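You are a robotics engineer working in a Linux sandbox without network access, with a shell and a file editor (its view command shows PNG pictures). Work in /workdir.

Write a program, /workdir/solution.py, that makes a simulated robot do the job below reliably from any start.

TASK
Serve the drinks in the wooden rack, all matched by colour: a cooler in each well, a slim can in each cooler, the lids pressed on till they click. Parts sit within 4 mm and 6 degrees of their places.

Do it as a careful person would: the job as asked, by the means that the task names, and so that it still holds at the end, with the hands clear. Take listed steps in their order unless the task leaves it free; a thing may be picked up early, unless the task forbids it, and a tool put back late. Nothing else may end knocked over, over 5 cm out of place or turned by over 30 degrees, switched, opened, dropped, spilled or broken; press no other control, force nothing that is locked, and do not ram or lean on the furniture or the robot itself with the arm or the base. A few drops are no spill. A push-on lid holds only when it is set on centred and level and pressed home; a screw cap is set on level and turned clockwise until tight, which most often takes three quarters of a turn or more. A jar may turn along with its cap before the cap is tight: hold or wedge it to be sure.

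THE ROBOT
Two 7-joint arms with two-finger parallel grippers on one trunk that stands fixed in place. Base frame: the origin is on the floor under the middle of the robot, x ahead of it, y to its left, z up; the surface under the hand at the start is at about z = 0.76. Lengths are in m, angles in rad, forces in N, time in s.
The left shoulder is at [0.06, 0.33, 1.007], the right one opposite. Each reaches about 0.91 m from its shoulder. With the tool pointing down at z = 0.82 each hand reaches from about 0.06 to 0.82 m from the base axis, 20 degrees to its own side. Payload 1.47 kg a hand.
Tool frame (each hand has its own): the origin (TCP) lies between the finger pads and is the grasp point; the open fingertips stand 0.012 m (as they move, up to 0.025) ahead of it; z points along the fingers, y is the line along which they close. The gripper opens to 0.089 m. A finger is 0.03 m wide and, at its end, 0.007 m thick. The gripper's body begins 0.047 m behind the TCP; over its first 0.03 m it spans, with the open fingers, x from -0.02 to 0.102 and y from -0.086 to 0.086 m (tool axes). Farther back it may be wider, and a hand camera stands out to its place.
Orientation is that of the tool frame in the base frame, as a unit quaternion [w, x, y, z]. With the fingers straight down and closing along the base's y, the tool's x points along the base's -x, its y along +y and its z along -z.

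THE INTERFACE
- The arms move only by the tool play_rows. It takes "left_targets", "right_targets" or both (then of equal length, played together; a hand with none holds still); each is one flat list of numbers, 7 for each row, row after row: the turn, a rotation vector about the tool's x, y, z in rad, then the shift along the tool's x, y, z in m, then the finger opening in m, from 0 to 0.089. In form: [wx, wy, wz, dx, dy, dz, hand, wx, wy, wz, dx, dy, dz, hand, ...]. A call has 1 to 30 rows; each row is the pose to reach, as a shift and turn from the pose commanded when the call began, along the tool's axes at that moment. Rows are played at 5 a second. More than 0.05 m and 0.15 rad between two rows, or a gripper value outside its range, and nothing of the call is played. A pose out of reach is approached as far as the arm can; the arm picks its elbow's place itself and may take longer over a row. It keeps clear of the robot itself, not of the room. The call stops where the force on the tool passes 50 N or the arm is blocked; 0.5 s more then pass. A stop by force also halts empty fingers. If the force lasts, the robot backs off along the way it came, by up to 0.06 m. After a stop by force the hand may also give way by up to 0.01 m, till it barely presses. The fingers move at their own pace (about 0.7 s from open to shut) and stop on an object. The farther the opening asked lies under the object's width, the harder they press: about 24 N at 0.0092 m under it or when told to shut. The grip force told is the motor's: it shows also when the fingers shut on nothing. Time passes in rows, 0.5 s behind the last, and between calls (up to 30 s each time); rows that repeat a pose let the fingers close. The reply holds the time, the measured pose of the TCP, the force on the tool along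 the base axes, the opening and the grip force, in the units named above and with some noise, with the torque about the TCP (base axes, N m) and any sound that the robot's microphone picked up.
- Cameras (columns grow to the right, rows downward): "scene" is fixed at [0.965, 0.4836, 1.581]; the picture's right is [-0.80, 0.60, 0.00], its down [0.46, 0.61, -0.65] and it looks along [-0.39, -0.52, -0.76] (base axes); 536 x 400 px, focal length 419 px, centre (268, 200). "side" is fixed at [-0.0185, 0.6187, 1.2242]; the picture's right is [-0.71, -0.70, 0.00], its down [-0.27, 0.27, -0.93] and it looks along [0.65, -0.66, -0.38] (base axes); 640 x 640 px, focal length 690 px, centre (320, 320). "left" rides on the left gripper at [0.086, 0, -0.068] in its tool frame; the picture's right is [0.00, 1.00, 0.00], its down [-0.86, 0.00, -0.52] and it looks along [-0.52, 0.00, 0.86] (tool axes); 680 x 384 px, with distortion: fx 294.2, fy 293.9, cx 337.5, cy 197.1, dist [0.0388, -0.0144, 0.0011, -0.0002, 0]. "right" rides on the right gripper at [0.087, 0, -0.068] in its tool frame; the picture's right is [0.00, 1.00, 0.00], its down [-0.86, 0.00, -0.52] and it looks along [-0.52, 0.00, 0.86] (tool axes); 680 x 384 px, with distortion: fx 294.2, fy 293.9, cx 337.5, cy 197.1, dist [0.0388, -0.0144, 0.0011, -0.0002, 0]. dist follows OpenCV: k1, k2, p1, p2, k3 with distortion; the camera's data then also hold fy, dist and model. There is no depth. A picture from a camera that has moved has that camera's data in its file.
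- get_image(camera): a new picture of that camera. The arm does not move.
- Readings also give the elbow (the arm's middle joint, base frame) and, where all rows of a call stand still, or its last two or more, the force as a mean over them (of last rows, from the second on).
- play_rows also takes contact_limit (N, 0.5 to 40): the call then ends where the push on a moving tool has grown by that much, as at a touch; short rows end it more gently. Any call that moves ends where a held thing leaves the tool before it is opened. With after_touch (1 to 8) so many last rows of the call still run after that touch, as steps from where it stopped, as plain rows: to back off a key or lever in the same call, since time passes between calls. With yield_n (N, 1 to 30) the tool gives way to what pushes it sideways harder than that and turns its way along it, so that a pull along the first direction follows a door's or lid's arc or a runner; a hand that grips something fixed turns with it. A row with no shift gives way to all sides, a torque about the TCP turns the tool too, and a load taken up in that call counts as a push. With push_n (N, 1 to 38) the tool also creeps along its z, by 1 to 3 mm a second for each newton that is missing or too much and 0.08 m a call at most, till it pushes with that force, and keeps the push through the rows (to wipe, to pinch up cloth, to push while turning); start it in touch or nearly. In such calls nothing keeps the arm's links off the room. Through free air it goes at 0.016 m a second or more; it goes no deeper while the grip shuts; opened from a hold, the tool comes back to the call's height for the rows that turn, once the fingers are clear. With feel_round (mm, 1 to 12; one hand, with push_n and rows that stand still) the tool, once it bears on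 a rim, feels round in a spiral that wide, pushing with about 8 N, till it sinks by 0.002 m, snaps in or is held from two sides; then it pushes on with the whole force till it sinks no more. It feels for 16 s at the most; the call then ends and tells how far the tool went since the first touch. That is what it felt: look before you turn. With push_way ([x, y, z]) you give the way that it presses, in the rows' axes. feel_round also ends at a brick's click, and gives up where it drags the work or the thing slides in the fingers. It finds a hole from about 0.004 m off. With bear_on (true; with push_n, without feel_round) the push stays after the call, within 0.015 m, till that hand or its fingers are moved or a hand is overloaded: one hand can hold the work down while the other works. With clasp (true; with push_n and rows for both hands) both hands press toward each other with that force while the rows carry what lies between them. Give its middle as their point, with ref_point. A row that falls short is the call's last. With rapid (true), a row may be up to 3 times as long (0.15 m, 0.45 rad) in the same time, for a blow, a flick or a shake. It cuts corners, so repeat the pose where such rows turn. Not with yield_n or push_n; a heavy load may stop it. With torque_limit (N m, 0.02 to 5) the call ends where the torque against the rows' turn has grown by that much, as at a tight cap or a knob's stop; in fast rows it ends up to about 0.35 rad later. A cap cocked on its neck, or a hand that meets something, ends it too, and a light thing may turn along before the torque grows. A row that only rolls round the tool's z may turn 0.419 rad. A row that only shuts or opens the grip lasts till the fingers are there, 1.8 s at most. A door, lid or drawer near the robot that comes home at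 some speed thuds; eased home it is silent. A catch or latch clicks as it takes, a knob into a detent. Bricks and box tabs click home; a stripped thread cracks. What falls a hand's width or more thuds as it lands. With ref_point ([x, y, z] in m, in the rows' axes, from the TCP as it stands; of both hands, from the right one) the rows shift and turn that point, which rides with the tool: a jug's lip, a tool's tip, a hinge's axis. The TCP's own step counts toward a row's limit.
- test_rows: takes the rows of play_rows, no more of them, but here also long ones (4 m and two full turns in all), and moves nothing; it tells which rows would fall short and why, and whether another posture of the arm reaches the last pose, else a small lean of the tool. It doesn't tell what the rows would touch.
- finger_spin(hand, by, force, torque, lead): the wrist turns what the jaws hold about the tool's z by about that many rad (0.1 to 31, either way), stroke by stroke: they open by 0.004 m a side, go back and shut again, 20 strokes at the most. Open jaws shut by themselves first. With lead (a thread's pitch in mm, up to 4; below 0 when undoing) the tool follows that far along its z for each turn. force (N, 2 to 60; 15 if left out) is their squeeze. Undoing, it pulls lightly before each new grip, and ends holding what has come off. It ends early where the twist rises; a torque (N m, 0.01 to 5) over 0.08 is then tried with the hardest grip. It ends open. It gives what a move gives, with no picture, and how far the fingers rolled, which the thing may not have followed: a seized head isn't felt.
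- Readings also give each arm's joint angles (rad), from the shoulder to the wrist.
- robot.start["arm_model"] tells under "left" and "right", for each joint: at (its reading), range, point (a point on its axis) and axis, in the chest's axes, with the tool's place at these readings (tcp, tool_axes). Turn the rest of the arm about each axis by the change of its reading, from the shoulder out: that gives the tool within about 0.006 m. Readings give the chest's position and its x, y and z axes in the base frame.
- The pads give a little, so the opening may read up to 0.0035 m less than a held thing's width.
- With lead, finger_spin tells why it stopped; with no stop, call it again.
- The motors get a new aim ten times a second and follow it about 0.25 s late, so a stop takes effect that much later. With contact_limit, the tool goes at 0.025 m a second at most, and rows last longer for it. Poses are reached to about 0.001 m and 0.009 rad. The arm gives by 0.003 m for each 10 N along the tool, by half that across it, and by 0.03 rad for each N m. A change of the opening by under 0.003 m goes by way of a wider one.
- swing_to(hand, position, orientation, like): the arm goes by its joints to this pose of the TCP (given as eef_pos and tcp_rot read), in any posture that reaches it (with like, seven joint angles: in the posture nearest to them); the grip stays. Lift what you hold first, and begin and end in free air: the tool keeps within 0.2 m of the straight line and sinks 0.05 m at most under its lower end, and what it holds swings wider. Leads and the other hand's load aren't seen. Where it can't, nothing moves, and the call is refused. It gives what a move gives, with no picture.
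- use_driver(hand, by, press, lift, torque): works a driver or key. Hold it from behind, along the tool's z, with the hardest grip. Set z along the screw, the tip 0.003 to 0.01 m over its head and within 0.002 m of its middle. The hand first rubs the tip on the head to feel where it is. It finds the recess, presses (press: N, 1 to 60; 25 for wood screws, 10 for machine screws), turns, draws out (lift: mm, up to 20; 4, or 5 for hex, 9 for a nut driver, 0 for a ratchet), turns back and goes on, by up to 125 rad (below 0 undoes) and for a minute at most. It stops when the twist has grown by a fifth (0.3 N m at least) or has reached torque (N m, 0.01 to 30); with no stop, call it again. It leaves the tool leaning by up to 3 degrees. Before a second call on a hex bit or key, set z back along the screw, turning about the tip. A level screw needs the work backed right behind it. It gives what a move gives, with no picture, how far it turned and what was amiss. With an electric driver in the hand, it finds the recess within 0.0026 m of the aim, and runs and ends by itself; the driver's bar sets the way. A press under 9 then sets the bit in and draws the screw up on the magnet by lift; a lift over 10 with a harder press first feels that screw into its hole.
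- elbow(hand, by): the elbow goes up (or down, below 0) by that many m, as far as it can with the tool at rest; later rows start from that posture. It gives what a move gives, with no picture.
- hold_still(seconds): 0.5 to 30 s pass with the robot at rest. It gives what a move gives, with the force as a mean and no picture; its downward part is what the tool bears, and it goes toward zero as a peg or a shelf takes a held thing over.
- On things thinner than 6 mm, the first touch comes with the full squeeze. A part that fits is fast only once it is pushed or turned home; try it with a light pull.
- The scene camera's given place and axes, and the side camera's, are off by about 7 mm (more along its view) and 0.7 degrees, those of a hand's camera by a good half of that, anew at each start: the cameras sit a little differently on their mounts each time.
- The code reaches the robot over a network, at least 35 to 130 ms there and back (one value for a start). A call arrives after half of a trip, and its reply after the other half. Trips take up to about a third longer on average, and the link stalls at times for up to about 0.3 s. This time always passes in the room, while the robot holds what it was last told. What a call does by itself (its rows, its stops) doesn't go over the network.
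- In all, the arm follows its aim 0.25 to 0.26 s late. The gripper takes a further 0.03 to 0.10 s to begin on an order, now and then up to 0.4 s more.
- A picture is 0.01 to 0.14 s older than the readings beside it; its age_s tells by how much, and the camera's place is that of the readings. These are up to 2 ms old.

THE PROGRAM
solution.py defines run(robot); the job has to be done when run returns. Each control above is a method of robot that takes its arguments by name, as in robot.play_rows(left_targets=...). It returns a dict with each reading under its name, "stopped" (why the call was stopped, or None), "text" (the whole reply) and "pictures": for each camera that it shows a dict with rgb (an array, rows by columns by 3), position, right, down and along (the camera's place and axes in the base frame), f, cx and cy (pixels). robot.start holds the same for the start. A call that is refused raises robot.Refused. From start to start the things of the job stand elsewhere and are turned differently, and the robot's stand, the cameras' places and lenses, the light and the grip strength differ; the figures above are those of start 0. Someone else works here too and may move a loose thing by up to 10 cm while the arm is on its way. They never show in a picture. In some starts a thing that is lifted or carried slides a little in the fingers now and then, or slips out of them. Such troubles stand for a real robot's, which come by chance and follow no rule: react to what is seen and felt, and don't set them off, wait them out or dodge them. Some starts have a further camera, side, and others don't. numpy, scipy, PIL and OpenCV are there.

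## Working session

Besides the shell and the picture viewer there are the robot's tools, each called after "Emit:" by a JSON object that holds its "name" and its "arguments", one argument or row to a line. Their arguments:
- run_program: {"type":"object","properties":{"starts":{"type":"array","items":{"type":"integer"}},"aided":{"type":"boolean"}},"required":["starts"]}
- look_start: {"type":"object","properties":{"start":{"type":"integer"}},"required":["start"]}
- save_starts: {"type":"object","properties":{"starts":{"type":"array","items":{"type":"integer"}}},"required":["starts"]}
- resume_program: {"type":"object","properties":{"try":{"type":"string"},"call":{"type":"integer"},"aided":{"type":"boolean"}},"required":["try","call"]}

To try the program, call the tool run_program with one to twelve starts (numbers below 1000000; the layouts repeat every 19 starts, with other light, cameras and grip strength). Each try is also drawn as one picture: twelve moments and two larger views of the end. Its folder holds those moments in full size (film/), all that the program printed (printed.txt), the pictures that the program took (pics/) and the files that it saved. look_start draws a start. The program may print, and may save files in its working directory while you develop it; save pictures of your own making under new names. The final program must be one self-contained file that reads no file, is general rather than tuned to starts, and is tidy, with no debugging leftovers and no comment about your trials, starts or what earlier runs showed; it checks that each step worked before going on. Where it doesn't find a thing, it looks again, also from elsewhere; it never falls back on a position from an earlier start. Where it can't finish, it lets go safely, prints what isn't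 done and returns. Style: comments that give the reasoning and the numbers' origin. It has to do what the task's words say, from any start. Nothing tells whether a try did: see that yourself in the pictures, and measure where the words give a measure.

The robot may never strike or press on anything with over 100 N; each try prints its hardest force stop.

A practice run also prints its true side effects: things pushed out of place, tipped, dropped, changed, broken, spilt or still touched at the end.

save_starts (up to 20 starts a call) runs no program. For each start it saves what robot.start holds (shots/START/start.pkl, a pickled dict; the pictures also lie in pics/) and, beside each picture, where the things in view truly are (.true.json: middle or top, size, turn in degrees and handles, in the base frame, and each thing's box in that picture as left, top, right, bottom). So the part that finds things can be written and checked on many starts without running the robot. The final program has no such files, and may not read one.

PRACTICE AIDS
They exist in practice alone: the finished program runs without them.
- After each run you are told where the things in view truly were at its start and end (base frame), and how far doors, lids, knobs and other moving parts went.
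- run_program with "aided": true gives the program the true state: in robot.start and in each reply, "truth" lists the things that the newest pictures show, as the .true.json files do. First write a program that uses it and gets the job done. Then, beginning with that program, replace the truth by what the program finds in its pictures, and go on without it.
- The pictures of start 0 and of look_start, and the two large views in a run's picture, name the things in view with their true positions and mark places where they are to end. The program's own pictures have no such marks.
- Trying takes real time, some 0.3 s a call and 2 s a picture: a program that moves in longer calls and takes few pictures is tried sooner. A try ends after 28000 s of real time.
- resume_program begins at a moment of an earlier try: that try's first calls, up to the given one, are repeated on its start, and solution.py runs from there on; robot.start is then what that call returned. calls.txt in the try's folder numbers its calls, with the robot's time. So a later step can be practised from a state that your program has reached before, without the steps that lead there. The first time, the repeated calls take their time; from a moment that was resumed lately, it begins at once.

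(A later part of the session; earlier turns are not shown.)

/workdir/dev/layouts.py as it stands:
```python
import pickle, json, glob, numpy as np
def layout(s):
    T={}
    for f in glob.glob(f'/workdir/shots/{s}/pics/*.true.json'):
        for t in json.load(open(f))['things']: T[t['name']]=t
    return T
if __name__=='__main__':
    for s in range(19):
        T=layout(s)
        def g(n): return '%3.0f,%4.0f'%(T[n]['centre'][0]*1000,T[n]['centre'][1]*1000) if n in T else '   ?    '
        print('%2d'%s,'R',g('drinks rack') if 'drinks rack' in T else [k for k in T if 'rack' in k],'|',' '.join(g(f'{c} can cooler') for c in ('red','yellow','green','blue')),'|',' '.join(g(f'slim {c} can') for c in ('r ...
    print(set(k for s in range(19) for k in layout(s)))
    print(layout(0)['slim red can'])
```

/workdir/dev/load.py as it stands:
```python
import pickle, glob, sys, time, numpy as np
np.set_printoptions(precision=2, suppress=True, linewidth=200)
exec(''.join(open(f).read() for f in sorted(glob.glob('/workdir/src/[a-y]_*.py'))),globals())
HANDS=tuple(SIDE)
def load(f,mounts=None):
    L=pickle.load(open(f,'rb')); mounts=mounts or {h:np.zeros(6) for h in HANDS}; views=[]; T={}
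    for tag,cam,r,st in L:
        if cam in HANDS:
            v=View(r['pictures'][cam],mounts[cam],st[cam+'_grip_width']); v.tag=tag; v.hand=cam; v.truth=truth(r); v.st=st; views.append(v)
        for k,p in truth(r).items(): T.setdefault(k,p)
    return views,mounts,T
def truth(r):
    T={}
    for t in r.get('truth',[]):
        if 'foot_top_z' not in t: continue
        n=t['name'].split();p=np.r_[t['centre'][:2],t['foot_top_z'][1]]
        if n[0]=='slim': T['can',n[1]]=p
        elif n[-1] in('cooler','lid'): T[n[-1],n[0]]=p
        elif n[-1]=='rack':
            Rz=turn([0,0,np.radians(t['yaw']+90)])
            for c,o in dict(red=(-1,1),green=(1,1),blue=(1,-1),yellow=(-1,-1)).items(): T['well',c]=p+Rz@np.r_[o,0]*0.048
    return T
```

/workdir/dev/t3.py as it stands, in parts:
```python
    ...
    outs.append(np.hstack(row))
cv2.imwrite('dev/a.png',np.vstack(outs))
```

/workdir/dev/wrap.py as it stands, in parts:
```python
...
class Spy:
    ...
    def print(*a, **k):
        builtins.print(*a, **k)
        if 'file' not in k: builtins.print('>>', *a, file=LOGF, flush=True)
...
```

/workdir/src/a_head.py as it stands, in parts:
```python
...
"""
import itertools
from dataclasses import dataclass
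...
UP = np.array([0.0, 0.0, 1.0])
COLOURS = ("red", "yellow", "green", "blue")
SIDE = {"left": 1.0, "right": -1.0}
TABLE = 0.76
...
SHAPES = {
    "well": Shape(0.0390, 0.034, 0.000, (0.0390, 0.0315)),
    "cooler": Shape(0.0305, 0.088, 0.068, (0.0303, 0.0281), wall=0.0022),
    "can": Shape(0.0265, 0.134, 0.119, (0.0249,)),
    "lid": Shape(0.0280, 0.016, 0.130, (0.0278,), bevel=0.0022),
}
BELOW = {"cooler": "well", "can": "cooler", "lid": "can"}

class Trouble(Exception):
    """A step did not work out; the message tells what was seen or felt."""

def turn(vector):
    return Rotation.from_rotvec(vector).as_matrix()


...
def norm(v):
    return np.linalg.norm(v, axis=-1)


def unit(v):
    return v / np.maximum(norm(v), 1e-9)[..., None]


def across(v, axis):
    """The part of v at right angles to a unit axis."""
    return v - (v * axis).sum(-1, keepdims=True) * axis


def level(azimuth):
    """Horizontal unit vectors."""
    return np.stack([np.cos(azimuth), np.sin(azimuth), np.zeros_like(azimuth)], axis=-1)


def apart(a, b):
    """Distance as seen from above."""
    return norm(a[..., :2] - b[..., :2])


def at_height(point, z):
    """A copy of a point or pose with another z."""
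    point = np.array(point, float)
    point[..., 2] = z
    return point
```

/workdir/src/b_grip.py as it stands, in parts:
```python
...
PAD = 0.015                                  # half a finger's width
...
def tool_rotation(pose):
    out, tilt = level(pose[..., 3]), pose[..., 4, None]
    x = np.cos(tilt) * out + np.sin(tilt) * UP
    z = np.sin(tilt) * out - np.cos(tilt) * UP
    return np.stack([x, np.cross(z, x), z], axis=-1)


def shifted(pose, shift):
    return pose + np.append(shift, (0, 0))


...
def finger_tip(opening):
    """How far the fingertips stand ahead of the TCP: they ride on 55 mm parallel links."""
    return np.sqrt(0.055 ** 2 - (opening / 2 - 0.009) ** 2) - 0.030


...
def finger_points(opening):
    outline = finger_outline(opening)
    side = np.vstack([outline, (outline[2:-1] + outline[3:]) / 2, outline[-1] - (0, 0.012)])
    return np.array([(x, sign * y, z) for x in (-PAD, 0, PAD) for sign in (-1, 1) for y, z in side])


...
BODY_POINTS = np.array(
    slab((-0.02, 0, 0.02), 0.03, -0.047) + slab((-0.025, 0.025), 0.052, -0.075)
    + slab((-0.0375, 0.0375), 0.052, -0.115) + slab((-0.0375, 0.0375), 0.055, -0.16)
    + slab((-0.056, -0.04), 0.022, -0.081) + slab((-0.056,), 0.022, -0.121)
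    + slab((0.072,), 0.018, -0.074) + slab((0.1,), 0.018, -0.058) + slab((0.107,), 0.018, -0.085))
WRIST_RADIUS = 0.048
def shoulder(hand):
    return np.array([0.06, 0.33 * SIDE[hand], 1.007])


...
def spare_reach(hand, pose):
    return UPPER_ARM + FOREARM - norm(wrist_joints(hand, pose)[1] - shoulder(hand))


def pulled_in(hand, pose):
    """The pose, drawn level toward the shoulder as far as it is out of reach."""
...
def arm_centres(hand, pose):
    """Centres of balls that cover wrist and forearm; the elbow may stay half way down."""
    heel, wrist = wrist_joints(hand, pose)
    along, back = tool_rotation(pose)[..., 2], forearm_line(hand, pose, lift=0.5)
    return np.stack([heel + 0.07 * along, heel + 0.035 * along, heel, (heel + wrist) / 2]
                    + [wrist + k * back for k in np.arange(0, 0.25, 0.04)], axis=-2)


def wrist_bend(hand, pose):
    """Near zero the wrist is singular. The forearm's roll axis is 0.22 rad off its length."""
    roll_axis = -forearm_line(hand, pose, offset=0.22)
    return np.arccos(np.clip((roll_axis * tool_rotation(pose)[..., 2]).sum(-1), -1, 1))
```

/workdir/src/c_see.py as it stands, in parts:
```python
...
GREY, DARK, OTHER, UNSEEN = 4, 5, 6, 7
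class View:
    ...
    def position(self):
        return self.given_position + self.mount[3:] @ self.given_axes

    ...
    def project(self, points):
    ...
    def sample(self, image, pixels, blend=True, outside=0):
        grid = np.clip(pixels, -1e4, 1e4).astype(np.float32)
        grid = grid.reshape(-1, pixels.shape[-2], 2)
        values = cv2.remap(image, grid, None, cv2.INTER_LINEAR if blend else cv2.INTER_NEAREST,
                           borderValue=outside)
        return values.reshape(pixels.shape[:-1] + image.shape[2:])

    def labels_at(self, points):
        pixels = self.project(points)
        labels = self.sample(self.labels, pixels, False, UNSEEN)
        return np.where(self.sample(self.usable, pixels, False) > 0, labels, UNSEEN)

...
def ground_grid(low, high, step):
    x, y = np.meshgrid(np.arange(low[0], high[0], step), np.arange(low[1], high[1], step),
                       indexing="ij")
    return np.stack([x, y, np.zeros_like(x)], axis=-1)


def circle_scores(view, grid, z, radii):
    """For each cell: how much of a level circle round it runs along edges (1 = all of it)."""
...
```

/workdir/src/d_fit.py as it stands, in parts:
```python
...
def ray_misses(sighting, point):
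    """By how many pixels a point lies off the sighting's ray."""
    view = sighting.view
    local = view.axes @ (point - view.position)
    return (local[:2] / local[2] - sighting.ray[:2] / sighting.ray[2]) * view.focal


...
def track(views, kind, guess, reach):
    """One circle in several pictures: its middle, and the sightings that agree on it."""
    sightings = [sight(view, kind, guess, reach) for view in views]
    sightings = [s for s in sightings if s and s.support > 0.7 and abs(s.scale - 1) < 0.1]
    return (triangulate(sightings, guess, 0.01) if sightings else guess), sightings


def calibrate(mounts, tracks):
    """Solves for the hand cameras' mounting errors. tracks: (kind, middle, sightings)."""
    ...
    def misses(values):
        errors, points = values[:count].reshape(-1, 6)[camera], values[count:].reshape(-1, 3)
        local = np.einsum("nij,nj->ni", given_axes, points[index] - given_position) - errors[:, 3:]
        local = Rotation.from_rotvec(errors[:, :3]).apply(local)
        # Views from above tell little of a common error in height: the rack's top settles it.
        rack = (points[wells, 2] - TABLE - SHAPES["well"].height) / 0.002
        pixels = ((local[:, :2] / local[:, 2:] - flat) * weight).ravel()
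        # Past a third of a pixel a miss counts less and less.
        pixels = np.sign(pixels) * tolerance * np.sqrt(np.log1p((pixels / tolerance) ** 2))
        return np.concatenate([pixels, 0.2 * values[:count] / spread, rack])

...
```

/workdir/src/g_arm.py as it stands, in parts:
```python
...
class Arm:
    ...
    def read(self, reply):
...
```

```bash
cd /workdir; head -12 runs/008_start22/log.txt | cut -c1-200; tail -1 runs/008_start22/log.txt; cat > src/e_scene.py <<'E'


# ---------------------------------------------------------------- the scene

AREA = np.array([[0.25, -0.60], [1.10, 0.70]])       # all of the table that a hand can reach
CELL = 0.005


def colour_shares(views, kind, top):
    """Of the pixels on a thing's coloured surface, the share that each colour has."""
    labels = []
    for view in views:
        toward = view.position - top
        if kind == "can":
            # The band under its shoulder is the last to be hidden by its neighbours.
            if norm(toward[:2]) < 0.3 * toward[2]:
                continue
            ring = 0.0265 * level(np.arctan2(toward[1], toward[0]) + np.linspace(-0.8, 0.8, 9))
            points = np.array([ring - drop * UP for drop in (0.024, 0.029, 0.034)])
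        else:
            radii = {"well": (0.034, 0.036), "cooler": (0.025, 0.029), "lid": (0.01, 0.023)}[kind]
            points = np.array([r * level(np.linspace(0, 6, 16)) for r in radii])
        labels.extend(view.labels_at(top + points).ravel())
    counts = np.bincount(np.array(labels, int), minlength=UNSEEN + 1)
    return counts[:len(COLOURS)] / max(counts[:UNSEEN].sum(), 1)


def candidates(views, kind, z):
    """Places at this height where several pictures show this kind's circle, the best first."""
    grid = ground_grid(*AREA, 0.002)
    # Spreading each score by a cell allows for errors of mounting and height; chance edges
    # score under 0.3.
    votes = sum(np.maximum(cv2.dilate(circle_scores(view, grid, z, SHAPES[kind].edges),
                                      np.ones((3, 3))) - 0.3, 0) for view in views)
    peaks = (votes == ndimage.maximum_filter(votes, 15)) & (votes > 0.8)
    return at_height(grid[peaks][np.argsort(-votes[peaks])[:8]], z)


def stereo_points(a, b, focal=230.0, size=480):
    """The surface points that two pictures share, up to 0.19 m above the table."""
    base = norm(b.position - a.position)
    right = unit(b.position - a.position)
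    along = unit(across(-UP, right))
    depth = a.position[2] - TABLE
    least = int(focal * base / (depth + 0.03))
    count = 16 * int(np.ceil((focal * base / (depth - 0.19) - least) / 16))
    u, v = np.meshgrid(np.arange(size + least + count), np.arange(size))
    rays = np.stack([(u - size / 2 - least - count) / focal, (v - size / 2) / focal, np.ones(u.shape)], -1)
    rays = rays @ np.array([right, np.cross(along, right), along])
    images, masks = [], []
    for view in (a, b):
        pixels = view.project(view.position + rays)
        images.append(np.clip(view.sample(view.tone, pixels), 0, 255).astype(np.uint8))
        masks.append(cv2.erode(view.sample(view.usable, pixels, False), np.ones((7, 7))) > 0)
    # P1 and P2 are OpenCV's advice for 5 x 5 blocks in three channels.
    matcher = cv2.StereoSGBM_create(least, count, 5, P1=600, P2=2400, disp12MaxDiff=1, preFilterCap=31,
                                    uniquenessRatio=12, speckleWindowSize=80, speckleRange=1)
    shift = matcher.compute(*images) / 16
    good = (shift > least) & masks[0] & masks[1][v, np.maximum(u - shift, 0).astype(int)]
    return a.position + rays[good] * (focal * base / shift[good])[:, None]


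def height_map(views):
    """The top surface over each cell, where stereo pairs agree on one; else NaN."""
    low = np.append(AREA[0], TABLE - 3.5 * CELL)
    shape = (*ground_grid(*AREA, CELL).shape[:2], 42)
    votes = np.zeros(shape, np.float32)
    for a, b in itertools.combinations(views, 2):
        if 0.05 < apart(a.position, b.position) < 0.19:
            cells = np.floor((stereo_points(a, b) - low) / CELL + (0.5, 0.5, 0)).astype(int)
            hit = np.zeros(shape, bool)
            hit[tuple(cells[((cells >= 0) & (cells < shape)).all(axis=1)].T)] = True
            votes += hit
    # Count over three layers: depth is less sharp than that. A surface must have two pairs,
    # and a tenth of all that saw anything over its cell.
    near = ndimage.convolve1d(votes, np.ones(3), axis=2, mode="constant")
    solid = (votes >= 1) & (near >= np.maximum(3, 0.12 * votes.sum(axis=2, keepdims=True)))
    solid &= near >= ndimage.maximum_filter1d(near, 5, axis=2)
    layer = (solid * np.arange(1, shape[2] + 1)).max(axis=2)
    return np.where(layer > 0, low[2] + (layer - 0.5) * CELL, np.nan)
E
cat > dev/t4.py <<'E'
from load import *
outs=[]
for f in sorted(glob.glob('runs/008*/log.pkl')):
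    views,mounts,T=load(f); t=time.time()
    tr=[]
    for kind,sh in SHAPES.items():
        for g in candidates(views,kind,TABLE+sh.height-sh.bevel+(0 if kind=='well' else 0.004))[:4]:
            tr.append((kind,*track(views,kind,g,0.008)))
    t1=time.time()-t
    calibrate(list(mounts.values()),[x for x in tr if len(x[2])>=3])
    print(f,round(t1,1),round(time.time()-t,1),{h:m*1000 for h,m in mounts.items()})
    for kind,sh in SHAPES.items():
        E=[];txt=''
        for g in candidates(views,kind,TABLE+sh.height-sh.bevel+(0 if kind=='well' else 0.004)):
            p,S=track(views,kind,g,0.004); S=[s for s in S if norm(ray_misses(s,p))<1]; p=p+sh.bevel*UP
            k=min(T,key=lambda k:apart(T[k],p)); c=colour_shares(views,kind,p)
            ok=k[0]==kind and apart(T[k],p)<0.01
            if ok: E.append((p-T[k])*1000); txt+=f' {len(S)}:{c[COLOURS.index(k[1])]:.2f}/{np.sort(c)[-2]:.2f}'
            elif len(S)>1: txt+=f' (x {k[0]} {len(S)}:{c.max():.2f} z{p[2]:.3f} s{np.median([s.scale for s in S]):.2f})'
        print('  ',kind,np.mean(E,0),np.std(E,0),txt)
    t=time.time();H=height_map(views);print('   stereo',time.time()-t)
    im=cv2.applyColorMap(np.clip(np.nan_to_num(H-0.74)/0.19*255,0,255).astype(np.uint8),cv2.COLORMAP_TURBO); im[np.isnan(H)]=0
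    outs.append(cv2.resize(im[::-1,::-1],None,fx=2,fy=2,interpolation=0))
outs.append(outs[0]*0)
cv2.imwrite('dev/a.png',np.vstack([np.hstack(outs[i:i+2]) for i in (0,2,4)]))
E
python3 dev/t4.py
```

```text
1 L 0 t3 [ 360.2  380.3 1140. ] az0 t17.4 F [ 1.2 -1.  -0.2] g88.7/0 e1.24 q[-0.   1.4 -0.1]    
2 R 0 t7 [ 359.6 -379.9 1139.7] az0 t17.1 F [-0.3 -0.8 -1.1] g89.1/0 e1.25 q[-0.   1.4 -0.1]    
3 L 4 t8 [ 370.7  399.6 1091.7] az-0 t25.0 F [0.2 0.  0.6] g88.7/0 e1.23 q[-0.   1.1 -0.2]    
4 pic 0 left
5 L 8 t11 [ 504.7  403.3 1097.6] az25 t30.7 F [-0.2 -1.2  0.1] g88.7/0 e1.29 q[-0.1  0.8  0.4]    
6 pic 1 left
7 L 10 t13 [ 622.3  428.4 1087.1] az-10 t31.1 F [-0.7 -0.8 -0.1] g88.7/0 e1.30 q[ 0.3  0.8 -0.6]    
8 pic 2 left
9 L 9 t16 [ 758.1  333.4 1052.3] az20 t44.9 F [-0.9  0.3  0.5] g88.7/0 e1.27 q[-0.5  0.4  0.8]    
10 pic 3 left
11 L 12 t19 [ 635.   302.1 1080.5] az-25 t25.1 F [-0.2  0.4  0.3] g88.7/0 e1.30 q[ 0.2  0.9 -0.5]    
12 pic 4 left
real time 114 cpu 1
runs/008_start22/log.pkl 12.3 12.6 {'left': array([ 7.15,  5.5 ,  5.33, -1.8 ,  1.18, -0.36]), 'right': array([ 2.63,  0.62, -0.98,  2.3 , -2.89, -4.26])}
   well [ 0.21 -0.8   0.24] [0.01 0.01 0.01]  11:1.00/0.00 11:1.00/0.00 11:1.00/0.00 11:1.00/0.00 11:1.00/0.00 11:1.00/0.00 11:1.00/0.00 11:1.00/0.00
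   cooler [-0.64 -0.57 -0.19] [0.42 0.31 0.04]  11:0.97/0.00 10:0.96/0.00 8:0.98/0.00 8:0.98/0.00 3:1.00/0.00 3:1.00/0.00
   can [-0.23 -0.88  0.04] [0.01 0.15 0.01]  8:0.96/0.00 8:0.96/0.00 8:0.96/0.00 8:0.96/0.00 9:0.54/0.05 9:0.54/0.05 9:0.54/0.05 9:0.54/0.05
   lid [-0.64 -0.64  0.14] [0.07 0.29 0.22]  11:0.98/0.00 11:0.98/0.00 12:0.89/0.09 10:0.89/0.11 10:0.92/0.06 10:0.92/0.06 (x well 4:0.99 z0.780 s0.98) (x well 2:0.97 z0.779 s1.01)
   stereo 8.68883991241455
runs/008_start23/log.pkl 9.0 9.1 {'left': array([-7.12, -0.28, -3.86,  0.79, -1.51, -8.53]), 'right': array([ 2.52, -5.85,  9.84, -5.  ,  0.2 ,  8.89])}
   well [1.03 1.02 0.4 ] [0.16 0.04 0.12]  12:0.93/0.00 12:0.93/0.00 12:0.93/0.00 12:0.93/0.00 12:0.95/0.00 12:0.95/0.00 12:0.95/0.00 12:0.95/0.00
   cooler [ 0.41  1.1  -0.24] [0.1  0.01 0.16]  10:0.99/0.00 10:0.99/0.00 10:0.99/0.00 10:0.99/0.00 9:0.98/0.00 9:0.98/0.00 9:0.98/0.00 9:0.98/0.00
   can [0.39 1.41 0.04] [0.06 0.03 0.01]  10:0.46/0.02 10:0.46/0.02 10:0.46/0.02 10:0.46/0.02 10:0.46/0.02 10:0.46/0.02 9:0.88/0.00 9:0.88/0.00
   lid [ 1.02  1.3  -0.51] [0.12 0.08 0.12]  9:1.00/0.00 9:1.00/0.00 9:1.00/0.00 9:1.00/0.00 (x well 5:1.00 z0.781 s0.99) 8:0.83/0.14 (x well 4:0.91 z0.780 s0.99) 7:0.92/0.07
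   stereo 5.316739559173584
runs/008_start26/log.pkl 7.7 7.9 {'left': array([-4.08,  7.35, -2.81, -0.98,  1.98,  2.82]), 'right': array([-1.31,  4.04,  3.58,  1.22,  1.03,  0.76])}
   well [ 0.79 -1.72  0.24] [0.01 0.05 0.06]  10:1.00/0.00 10:1.00/0.00 10:1.00/0.00 10:1.00/0.00 10:1.00/0.00 10:1.00/0.00 10:1.00/0.00 10:1.00/0.00
   cooler [ 0.44 -1.71 -0.09] [0.08 0.03 0.06]  11:0.96/0.00 11:0.96/0.00 10:0.96/0.00 10:0.96/0.00 10:0.96/0.00 10:0.96/0.00 7:0.99/0.00 7:0.99/0.00
   can [ 0.64 -1.37  0.06] [0.1  0.13 0.06]  10:0.56/0.09 10:0.56/0.09 10:0.56/0.09 10:0.56/0.09 7:0.96/0.00 7:0.96/0.00 7:0.96/0.00 7:0.96/0.00
   lid [ 0.46 -1.74  0.09] [0.04 0.13 0.31]  11:1.00/0.00 11:1.00/0.00 11:1.00/0.00 11:1.00/0.00 10:0.85/0.14 10:0.94/0.04 9:0.90/0.09 9:0.90/0.09
   stereo 5.2414610385894775
runs/008_start29/log.pkl 7.0 7.1 {'left': array([ 3.32, -4.83,  6.01,  0.51, -1.38,  0.33]), 'right': array([ 0.6 , -1.19, -3.84,  0.44, -0.91, -1.07])}
   well [ 0.13 -0.61  0.19] [0.   0.33 0.03]  11:1.00/0.00 11:1.00/0.00 11:1.00/0.00 11:1.00/0.00 11:1.00/0.00 11:1.00/0.00 12:0.97/0.00 12:0.97/0.00
   cooler [-0.58 -0.74 -0.2 ] [0.09 0.08 0.03]  11:0.97/0.00 11:0.97/0.00 10:0.93/0.00 10:0.93/0.00 10:0.93/0.00 10:0.93/0.00 9:0.96/0.00 9:0.96/0.00
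   can [-0.31 -0.71  0.  ] [0.02 0.02 0.06]  9:0.96/0.00 9:0.96/0.00 9:0.96/0.00 9:0.96/0.00 8:0.91/0.00 8:0.91/0.00 8:0.91/0.00 8:0.91/0.00
   lid [-0.88 -0.73 -0.01] [0.11 0.11 0.09]  11:0.92/0.00 11:0.92/0.00 10:0.88/0.09 10:0.88/0.09 9:0.89/0.11 8:0.81/0.15 9:0.81/0.15 9:0.81/0.15
   stereo 5.440522193908691
runs/008_start34/log.pkl 7.2 7.3 {'left': array([ 1.11,  2.59, -0.96,  4.42, -1.54,  0.01]), 'right': array([-1.27, -1.93, -6.62,  2.17, -1.41, -1.36])}
   well [ 0.71 -0.59  0.12] [0.01 0.03 0.02]  11:0.96/0.00 11:0.96/0.00 11:0.96/0.00 11:0.96/0.00 11:0.96/0.00 11:0.96/0.00 11:1.00/0.00 11:1.00/0.00
   cooler [ 0.66 -0.66  0.09] [0.03 0.03 0.14]  9:0.96/0.00 9:0.96/0.00 9:0.96/0.00 9:0.96/0.00 9:0.96/0.00 9:0.96/0.00 8:0.96/0.00 8:0.96/0.00
   can [ 0.72 -0.6   0.11] [0.05 0.04 0.12]  9:0.93/0.00 9:0.93/0.00 9:0.58/0.00 8:0.53/0.06 7:0.95/0.00 7:0.95/0.00 7:0.95/0.00 7:0.95/0.00
   lid [ 0.77 -0.45  0.45] [0.03 0.1  0.17]  12:0.81/0.00 12:0.81/0.00 10:0.94/0.04 (x well 6:1.00 z0.780 s0.98) 7:0.86/0.14 (x well 3:0.95 z0.781 s0.97) 7:1.00/0.00 7:1.00/0.00
   stereo 5.376071453094482
```

View /workdir/dev/a.png

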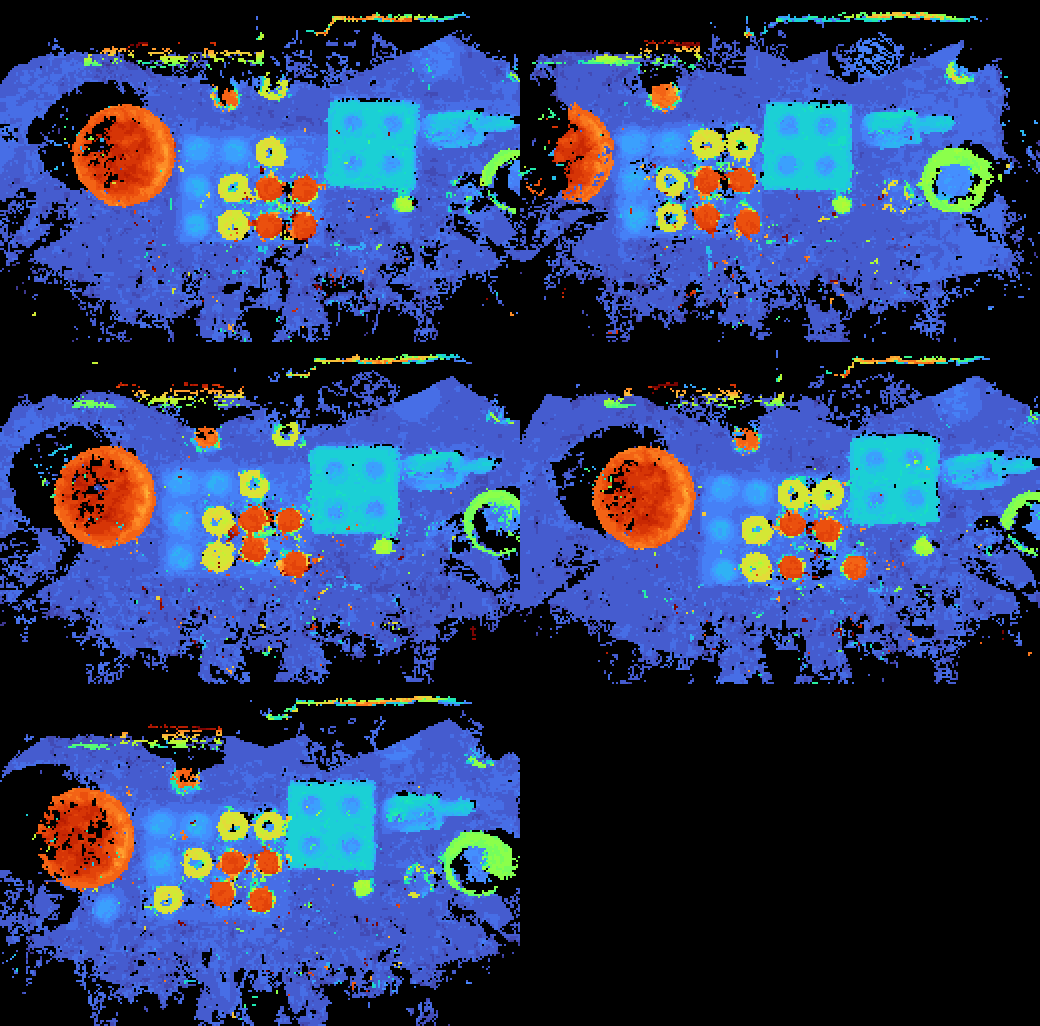

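```bash
cd /workdir; python3 - <<'E'
p='src/e_scene.py'
s=open(p).read()
s=s.replace('''    peaks = (votes == ndimage''','''    votes = ndimage.gaussian_filter(votes, 0.7)
    peaks = (votes == ndimage''').replace("votes > 0.8)","votes > 0.7)")
s=s.replace('''def stereo_points''','''def loose_level(kind):
    """The height of the circle on a thing that stands on the table or on the 5 mm tray."""
    return TABLE + SHAPES[kind].height - SHAPES[kind].bevel + (0 if kind == "well" else 0.003)


def calibrate_on(views, mounts):
    """Any clear circle will do for this, whatever it belongs to."""
    tracks = [(kind, *track(views, kind, guess, 0.008)) for kind in SHAPES
              for guess in candidates(views, kind, loose_level(kind))[:4]]
    tracks = [(kind, point, sightings) for kind, point, sightings in tracks
              if len(sightings) >= 4 and abs(point[2] - loose_level(kind)) < 0.02]
    if len(tracks) < 4:
        raise Trouble("too few parts are in view to calibrate the cameras")
    calibrate(mounts, tracks)


def find_things(views):
    """The middle of each upright thing's top, by (kind, colour)."""
    tops, scores = {}, {}
    for kind, shape in SHAPES.items():
        for z in sorted({loose_level(kind), RACK + shape.seated - shape.bevel}):
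            for guess in candidates(views, kind, z):
                point, sightings = track(views, kind, guess, 0.005)
                sightings = [s for s in sightings if norm(ray_misses(s, point)) < 1]
                if len(sightings) < 2 or abs(point[2] - z) > 0.008:
                    continue
                scale = np.median([s.scale * (s.view.position[2] - point[2])
                                   / (s.view.position[2] - s.centre[2]) for s in sightings])
                # The floor of a well or a cooler looks like a lid.
                if abs(scale - 1) > 0.04 or (kind == "lid" and z < RACK and any(
                        apart(point, top) < 0.03 for key, top in tops.items() if key[0] != "lid")):
                    continue
                top = point + shape.bevel * UP
                shares = colour_shares(views, kind, top)
                key, score = (kind, COLOURS[shares.argmax()]), len(sightings) * shares.max()
                if shares.max() > (0.25 if kind == "can" else 0.6) and score > scores.get(key, 0):
                    tops[key], scores[key] = top, score
    # A part at its final height hides the one that it sits on.
    for kind, colour in itertools.product(reversed(BELOW), COLOURS):
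        top = tops.get((kind, colour))
        if top is not None and abs(top[2] - RACK - SHAPES[kind].seated) < 0.007:
            tops.setdefault((BELOW[kind], colour), at_height(top, RACK + SHAPES[BELOW[kind]].seated))
    return tops


def stereo_points''')
s+='''

class Scene:
    """The parts as cylinders, and everything else as a height map."""

    def __init__(self, tops, heights):
        self.tops = tops
        self.grid = ground_grid(*AREA, CELL)
        self.bare = np.abs(heights - TABLE) < 0.007
        clutter = np.nan_to_num(heights, nan=TABLE)
        for (kind, _), top in tops.items():
            # Stereo smears a thing's outline by up to 18 mm.
            mine = apart(self.grid, top) < SHAPES[kind].radius + 0.018
            clutter[mine] = np.minimum(clutter[mine], RACK if self.in_rack(top) else TABLE)
        # False matches come as small specks; what is as low as the tray is left to touch.
        clutter = ndimage.rank_filter(clutter, -3, 3)
        blobs, _ = ndimage.label(clutter > TABLE + 0.018)
        self.clutter = np.where((blobs > 0) & (np.bincount(blobs.ravel())[blobs] >= 16), clutter, 0)
        layers = TABLE + CELL * np.arange(50)
        self.distances = ndimage.distance_transform_edt(layers > self.clutter[..., None], CELL)

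    def in_rack(self, point):
        return any(apart(point, top) < 0.02 for (kind, _), top in self.tops.items() if kind == "well")

    def seat(self, kind, colour):
        """Where this part's top is to be: over the middle of the one below it."""
        return at_height(self.tops[BELOW[kind], colour], RACK + SHAPES[kind].seated)

    def is_placed(self, kind, colour):
        if (kind, colour) not in self.tops or (BELOW[kind], colour) not in self.tops:
            return False
        return norm(self.tops[kind, colour] - self.seat(kind, colour)) < 0.0035

    def clearance(self, points, skip=()):
        """The distance from each point to the nearest thing."""
        cells = np.rint((points - np.append(AREA[0], TABLE)) / CELL).astype(int)
        inside = np.clip(cells, 0, np.array(self.distances.shape) - 1)
        gap = self.distances[inside[..., 0], inside[..., 1], inside[..., 2]] + CELL * norm(cells - inside)
        for key, top in self.tops.items():
            if key not in skip:
                beside, above = apart(points, top) - SHAPES[key[0]].radius, points[..., 2] - top[2]
                gap = np.minimum(gap, np.where((beside > 0) & (above > 0), np.hypot(beside, above),
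                                               np.maximum(beside, above)))
        return gap

    def free_spots(self):
        """Bare table with room for a hand, the roomiest first."""
        points = at_height(self.grid[::4, ::4], TABLE + 0.01)
        bare = ndimage.uniform_filter(self.bare.astype(float), 15)[::4, ::4]
        room = self.clearance(points)
        good = (bare > 0.6) & (room > 0.07)
        return at_height(points[good][np.argsort(-room[good])], TABLE)
'''
open(p,'w').write(s)
p='src/a_head.py'
s=open(p).read()
s=s.replace('''BELOW = {''','''RACK = TABLE + SHAPES["well"].height
BELOW = {''')
open(p,'w').write(s)
p='src/d_fit.py'
s=open(p).read()
s=s.replace('''TABLE - SHAPES["well"].height''','RACK')
open(p,'w').write(s)
E
cat > src/f_plan.py <<'E'


# ---------------------------------------------------------------- planning

@dataclass(frozen=True)
class Grip:
    """A way to hold an upright part. Kept at one tilt, the part stays upright at any azimuth."""
    kind: str
    tilt: float
    ahead: float      # the part's axis lies this far beyond the TCP
    depth: float      # its top lies this far above the TCP
    cost: float

    @property
    def width(self):
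        return 2 * SHAPES[self.kind].radius

    @property
    def opening(self):
        return self.width + 0.014

    def pose(self, top, azimuth):
        angles = np.stack([azimuth, np.full_like(azimuth, self.tilt)], axis=-1)
        return np.concatenate([top - self.depth * UP - self.ahead * level(azimuth), angles], axis=-1)

    def top(self, pose):
        return pose[..., :3] + self.depth * UP + self.ahead * level(pose[..., 3])


def grips(kind):
    """Leaning adds reach, and so does a hold near the fingertips; a deep hold is firmer."""
    if kind == "lid":
        # The pads' lowest corner ends 3 mm above the lid's foot and 5 mm short of its axis.
        tip, tilts = finger_tip(2 * SHAPES[kind].radius), np.radians([0, 8, 16, 23, 30])
        return [Grip(kind, t, max(tip * np.sin(t) - PAD * np.cos(t) + 0.005, 0),
                     SHAPES[kind].height - 0.003 - tip * np.cos(t) - PAD * np.sin(t), (t / 0.3) ** 2)
                for t in tilts]
    # 17 mm down a can, the fingertips still clear the rim of its cooler.
    depths = {0.017: 0, 0.008: 1, 0.0: 4} if kind == "can" else {0.012: 0, 0.003: 0.7, -0.005: 3}
    leans = [(0, 0), (10, 0), (20, 0), (28, 0), (35, 0), (42, 0), (42, 0.008), (47, 0.008), (47, 0.014)]
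    return [Grip(kind, np.radians(tilt), ahead, depth, cost + ((tilt - 15) / 20) ** 2 + (ahead / 0.007) ** 2)
            for (tilt, ahead), (depth, cost) in itertools.product(leans, depths.items())
            if ahead == 0 or depth > 0]


def hand_clearance(scene, hand, poses, openings, skip=()):
    """For each pose, the least gap round fingers, hand and forearm. Fingers ignore `skip`."""
    def placed(points):
        return poses[:, None, :3] + points @ tool_rotation(poses).transpose(0, 2, 1)
    fingers = np.vstack([finger_points(opening) for opening in openings])
    return np.min([scene.clearance(placed(fingers), skip).min(axis=1),
                   scene.clearance(placed(BODY_POINTS)).min(axis=1),
                   scene.clearance(arm_centres(hand, poses)).min(axis=1) - WRIST_RADIUS], axis=0)


def best_stance(scene, hand, grip, top, rise):
    """The cheapest azimuth for a grip at this place, reached from `rise` above: (cost, pose)."""
    outward = top - shoulder(hand)
    swing = np.radians(np.arange(-105, 106, 7.5))
    poses = grip.pose(top, np.arctan2(outward[1], outward[0]) + swing)
    spare = np.minimum(spare_reach(hand, poses), spare_reach(hand, shifted(poses, rise * UP)))
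    poses, swing, spare = (values[spare > 0.002] for values in (poses, swing, spare))
    if not len(poses):
        return np.inf, None
    stack = [key for key, other in scene.tops.items() if apart(other, top) < 0.02]
    gap = hand_clearance(scene, hand, poses, (grip.width, grip.opening), stack)
    # Each term is 1 where it begins to matter: 9 mm of room, 12 mm of reach, 60 degrees of
    # swing, a wrist bent by 10 degrees.
    cost = (np.maximum(0.014 - gap, 0) / 0.005) ** 4 + np.maximum(0.04 - gap, 0) / 0.04
    cost += (np.maximum(0.025 - spare, 0) / 0.013) ** 2 + (swing / 1.05) ** 2
    cost += (np.maximum(0.35 - wrist_bend(hand, poses), 0) / 0.175) ** 2
    cost[gap < 0.003] = np.inf
    return cost.min(), poses[cost.argmin()]


def clear_height(scene, hand, waypoints, opening, lowest, grip=None):
    """The lowest TCP height for going level through these poses, 22 mm clear of everything."""
    path = np.vstack([np.linspace(a, b, int(apart(a, b) / 0.02 + abs(a[3] - b[3]) / 0.2) + 2)
                      for a, b in zip(waypoints, waypoints[1:])])
    for z in np.arange(lowest, 1.2, 0.008):
        poses = pulled_in(hand, at_height(path, z))
        gap = hand_clearance(scene, hand, poses, (opening,)).min()
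        if grip:
            shape = SHAPES[grip.kind]
            foot = shape.radius * level(np.linspace(0, 2 * np.pi, 13)) - shape.height * UP
            gap = min(gap, scene.clearance(grip.top(poses)[:, None] + foot).min())
        if gap > 0.022:
            break
    return z


@dataclass
class Transfer:
    key: tuple
    hand: str
    grip: Grip
    pick: np.ndarray
    place: np.ndarray
    to_seat: bool
    cost: float


def insertion_depth(kind):
    """How far a part goes down from the first touch of the one below it."""
    return SHAPES[BELOW[kind]].seated + SHAPES[kind].height - SHAPES[kind].seated


def plan_transfer(scene, key, spot=None):
    """The cheapest way for one hand to bring a part to its seat, or to a spot on the table."""
    kind = key[0]
    goal = scene.seat(*key) if spot is None else spot + SHAPES[kind].height * UP
    rise = 0.025 + (insertion_depth(kind) if spot is None else 0)
    options = []
    for hand, grip in itertools.product(SIDE, grips(kind)):
        place_cost, place = best_stance(scene, hand, grip, goal, rise)
        if np.isfinite(place_cost):
            pick_cost, pick = best_stance(scene, hand, grip, scene.tops[key], 0.04)
            options.append(Transfer(key, hand, grip, pick, place, spot is None, grip.cost + pick_cost + place_cost))
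    rest = scene.without(key)
    for plan in sorted((plan for plan in options if np.isfinite(plan.cost)), key=lambda plan: plan.cost):
        ends = np.array([plan.pick, plan.place])
        z = clear_height(rest, plan.hand, ends, plan.grip.width, plan.place[2] + rise, plan.grip)
        # Reach shrinks with height; a few millimetres of slant in the lift do no harm.
        if spare_reach(plan.hand, at_height(ends, z)).min() > -0.008:
            return plan
    return None


def plan_set_aside(scene, key):
    """A transfer to a bare spot that both hands reach with ease."""
    spots = scene.free_spots()
    spans = np.array([apart(spots, shoulder(hand)) for hand in SIDE])
    strain = np.abs(spans - 0.55).max(axis=0) - 0.8 * np.minimum(scene.clearance(spots + 0.01 * UP), 0.12)
    plans = (plan_transfer(scene, key, spot) for spot in spots[np.argsort(strain)[:12:3]])
    return next((plan for plan in plans if plan), None)


def choose_transfer(scene, keys):
    """The next move toward seating these parts."""
    def urgency(plan):
        # The back row is best filled first, before the hand has to lean over the front row.
        return plan.cost - 30 * scene.seat(*plan.key)[0]

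    direct = [plan for plan in (plan_transfer(scene, key) for key in keys) if plan]
    easy = [plan for plan in direct if plan.cost < 12]
    if easy:
        return min(easy, key=urgency)
    # Setting a part down on the way lets the other hand, or another grip, finish. That is
    # worth as much as a cost of 5.
    relays = [plan for plan in (plan_set_aside(scene, key) for key in keys) if plan
              and apart(plan.pick, plan.place) > 0.1]
    best = min(direct + relays, key=lambda plan: plan.cost + 5 * (not plan.to_seat), default=None)
    if best and best.cost < 25:
        return best
    # What remains is hemmed in: move the neighbour whose absence helps most.
    choices = [(best.cost, best)] if best else []
    for key, other in itertools.product(keys, scene.tops):
        if other != key and not scene.in_rack(scene.tops[other]):
            freed, aside = plan_set_aside(scene.without(other), key), None
            if freed:
                aside = plan_set_aside(scene, other)
            if aside:
                choices.append((freed.cost + aside.cost + 8, aside))
    if not choices:
        raise Trouble("no hand can get at the " + " or the ".join(map(name, keys)))
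    return min(choices, key=lambda choice: choice[0])[1]
E
python3 - <<'E'
p='/workdir/src/e_scene.py'
s=open(p).read()
s=s.replace('''    def in_rack''','''    def without(self, key):
        scene = copy.copy(self)
        scene.tops = {other: top for other, top in self.tops.items() if other != key}
        return scene

    def in_rack''')
open(p,'w').write(s)
p='/workdir/src/a_head.py'
s=open(p).read()
s=s.replace('import itertools','import copy\nimport itertools').replace('''def turn(vector)''','''def name(key):
    return f"{key[1]} {key[0]}"


def turn(vector)''')
open(p,'w').write(s)
E
cat > dev/t5.py <<'E'
from load import *
from layouts import layout
def synth(s):
    L=layout(s); T=truth({'truth':list(L.values())})
    g=ground_grid(*AREA,CELL); H=np.full(g.shape[:2],TABLE); H[g[...,0]<0.34]=np.nan
    r=np.array(L['drinks rack']['centre']); ty=L['serving tray']['centre'][1] if 'serving tray' in L else r[1]+0.29
    H[(abs(g[...,0]-r[0])<0.105)&(abs(g[...,1]-r[1])<0.105)]=RACK
    for c,rad,z in (((0.715,r[1]+0.617),0.128,0.895),((0.855,ty+0.075),0.038,0.885),((0.59,r[1]-0.08),0.024,0.85),((0.61,r[1]-0.22),0.04,0.85)): H[apart(g,np.array(c))<rad]=z
    H[(g[...,0]>0.965)]=0.85
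    return Scene(T,H)
def simulate(sc):
    out=[]
    for kind in BELOW:
        while True:
            keys=[(kind,c) for c in COLOURS if not sc.is_placed(kind,c)]
            if not keys: break
            t=time.time(); p=choose_transfer(sc,keys)
            gap=hand_clearance(sc,p.hand,p.pick[None],(p.grip.width,p.grip.opening),[p.key])[0]
            s=f"{p.key[1][0]}{p.key[0][:2]}:{p.hand[0].upper()}{np.degrees(p.grip.tilt):.0f}"
            if p.cost>7 or gap<0.009: s+=f"(c{p.cost:.0f} g{gap*1000:.0f} a{p.grip.ahead*1000:.0f} d{p.grip.depth*1000:.0f} r{spare_reach(p.hand,p.pick)*1000:.0f})"
            if not p.to_seat: s+='>%.2f,%.2f'%tuple(p.place[:2])
            out.append(s); sc.tops[p.key]=p.grip.top(p.place)
            if len(out)>24: return out
    return out
if __name__=='__main__':
  for s in (map(int,sys.argv[1:]) if sys.argv[1:] else range(19)):
    t=time.time()
    try: print(s,' '.join(simulate(synth(s))),'%.0fs'%(time.time()-t))
    except Trouble as e: print(s,e)
E
python3 dev/t5.py
```

```text
0 bco:R20 gco:L42 rco:L20 yco:L42 bca:R20 gca:R28 rca:R10 yca:R10 gli:R23 rli:L23 bli:L23>0.49,0.00 bli:R16 yli:L30(c16 g5 a3 d-13 r130) 7s
1 bco:R20 gco:L42 rco:R10 yco:L28 bca:R20 gca:R28 yca:R10 rca:R10 gli:R23 rli:L23 yli:L30 bli:L16>0.49,0.00 bli:R16 7s
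2 gco:R20 rco:R10 bco:R20(c4 g8 a0 d3 r54) yco:L42 gca:R20 bca:R20 yca:R10 rca:R10 gli:R16 bli:R30 rli:L23 yli:L23(c14 g5 a0 d-13 r122)>0.49,0.00 yli:R0 7s
3 gco:R20 rco:R10 yco:R20 bco:L47(c15 g7 a14 d3 r2)>0.40,0.01 bco:R10 gca:R20 bca:R20 yca:R10 rca:R10 gli:R16 bli:R23 rli:R23 yli:L30>0.49,0.00 yli:R0 6s
4 gco:L28 rco:L10 yco:L20 bco:L35(c10 g9 a0 d-5 r18) gca:L28 bca:R35 rca:L10 yca:R20 gli:L30 rli:L8 yli:L23 bli:L16>0.49,0.00 bli:R23 7s
5 no hand can get at the yellow lid
6 bco:R10 gco:R28 rco:R10 yco:R42 gca:R20 bca:R20 yca:R10 rca:R10 gli:R16 bli:R23 rli:R30 yli:L23>0.49,0.00 yli:R0 6s
7 gco:R20 rco:L20 bco:R47 yco:R28 gca:R20 bca:R20 yca:R10 rca:R10 gli:R16 bli:R30 rli:L23 yli:L30>0.49,0.00 yli:R0 7s
8 bco:R10 gco:R20 rco:R10 yco:R20 gca:R20 bca:R20 yca:R10 rca:R10 gli:R16 bli:R23 rli:R30 yli:L23(c14 g5 a0 d-13 r99)>0.49,0.00 yli:R0 6s
9 bco:R20 rco:R10 gco:R20 yco:R28 bca:R20 gca:R28 yca:R10 rca:R10 gli:R30 bli:R30 rli:L30 yli:L16>0.49,0.00 yli:R0 7s
10 bco:R20 gco:R20 rco:R10 yco:R20(c4 g8 a0 d3 r54) bca:R20 gca:R20 yca:R10 rca:R10 gli:R23 bli:R23 rli:R23 yli:L0>0.49,0.00 yli:R0 7s
11 gco:R20 rco:L28 bco:R42 yco:R28 bca:R20 gca:R20 yca:R10 rca:R10 gli:R23 bli:R30 rli:L30 yli:L23>0.49,0.00 yli:R0 7s
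12 gco:R20 rco:R10 bco:R42 yco:R28(c8 g7 a0 d-5 r35) bca:R20 gca:R28 yca:R10 rca:R10 gli:R23 rli:L30 bli:L16>0.49,0.00 bli:R16 yli:L16>0.49,0.00 yli:R0 7s
13 bco:R20 gco:R28 rco:R10 yco:R42 bca:R20 gca:R28 yca:R10 rca:R10 gli:R23 bli:R30 rli:L30 yli:L23>0.49,0.00 yli:R0 7s
14 gco:R20 rco:R10 bco:R47(c7 g16 a8 d12 r7) yco:L42(c7 g14 a8 d12 r31) bca:R20 gca:R28 yca:R10 rca:R10 gli:R23 rli:L30 bli:L30>0.49,0.00 bli:R16 yli:L30(c15 g5 a3 d-13 r125)>0.49,0.00 yli:R0 8s
15 bco:R20 gco:L42 rco:L20 yco:L42 gca:R28 bca:R20 yca:R10 rca:R10 rli:L23 yli:L30 bli:L16>0.49,0.00 bli:R16 gli:L30>0.49,0.00 gli:R23 8s
16 gco:R20 bco:R10 rco:R10 yco:R20 bca:R20 gca:R28 rca:R10 yca:R10 gli:R23 bli:R30 rli:L30 yli:L30(c9 g7 a3 d-13 r114)>0.49,0.00 yli:R0 7s
17 gco:L42 rco:L20 yco:L42 bco:R47(c12 g13 a14 d3 r3) bca:R20 gca:R28 yca:R10 rca:R10 gli:R23 rli:L23 yli:L30 bli:L16>0.49,0.00 bli:R16 7s
18 bco:R20 gco:L42 rco:L20 yco:L42 gca:R28 bca:R28 yca:R10 rca:R10 gli:R23 rli:L23 bli:L16>0.49,0.00 bli:R16 yli:L30(c16 g5 a3 d-13 r142) 8s
```

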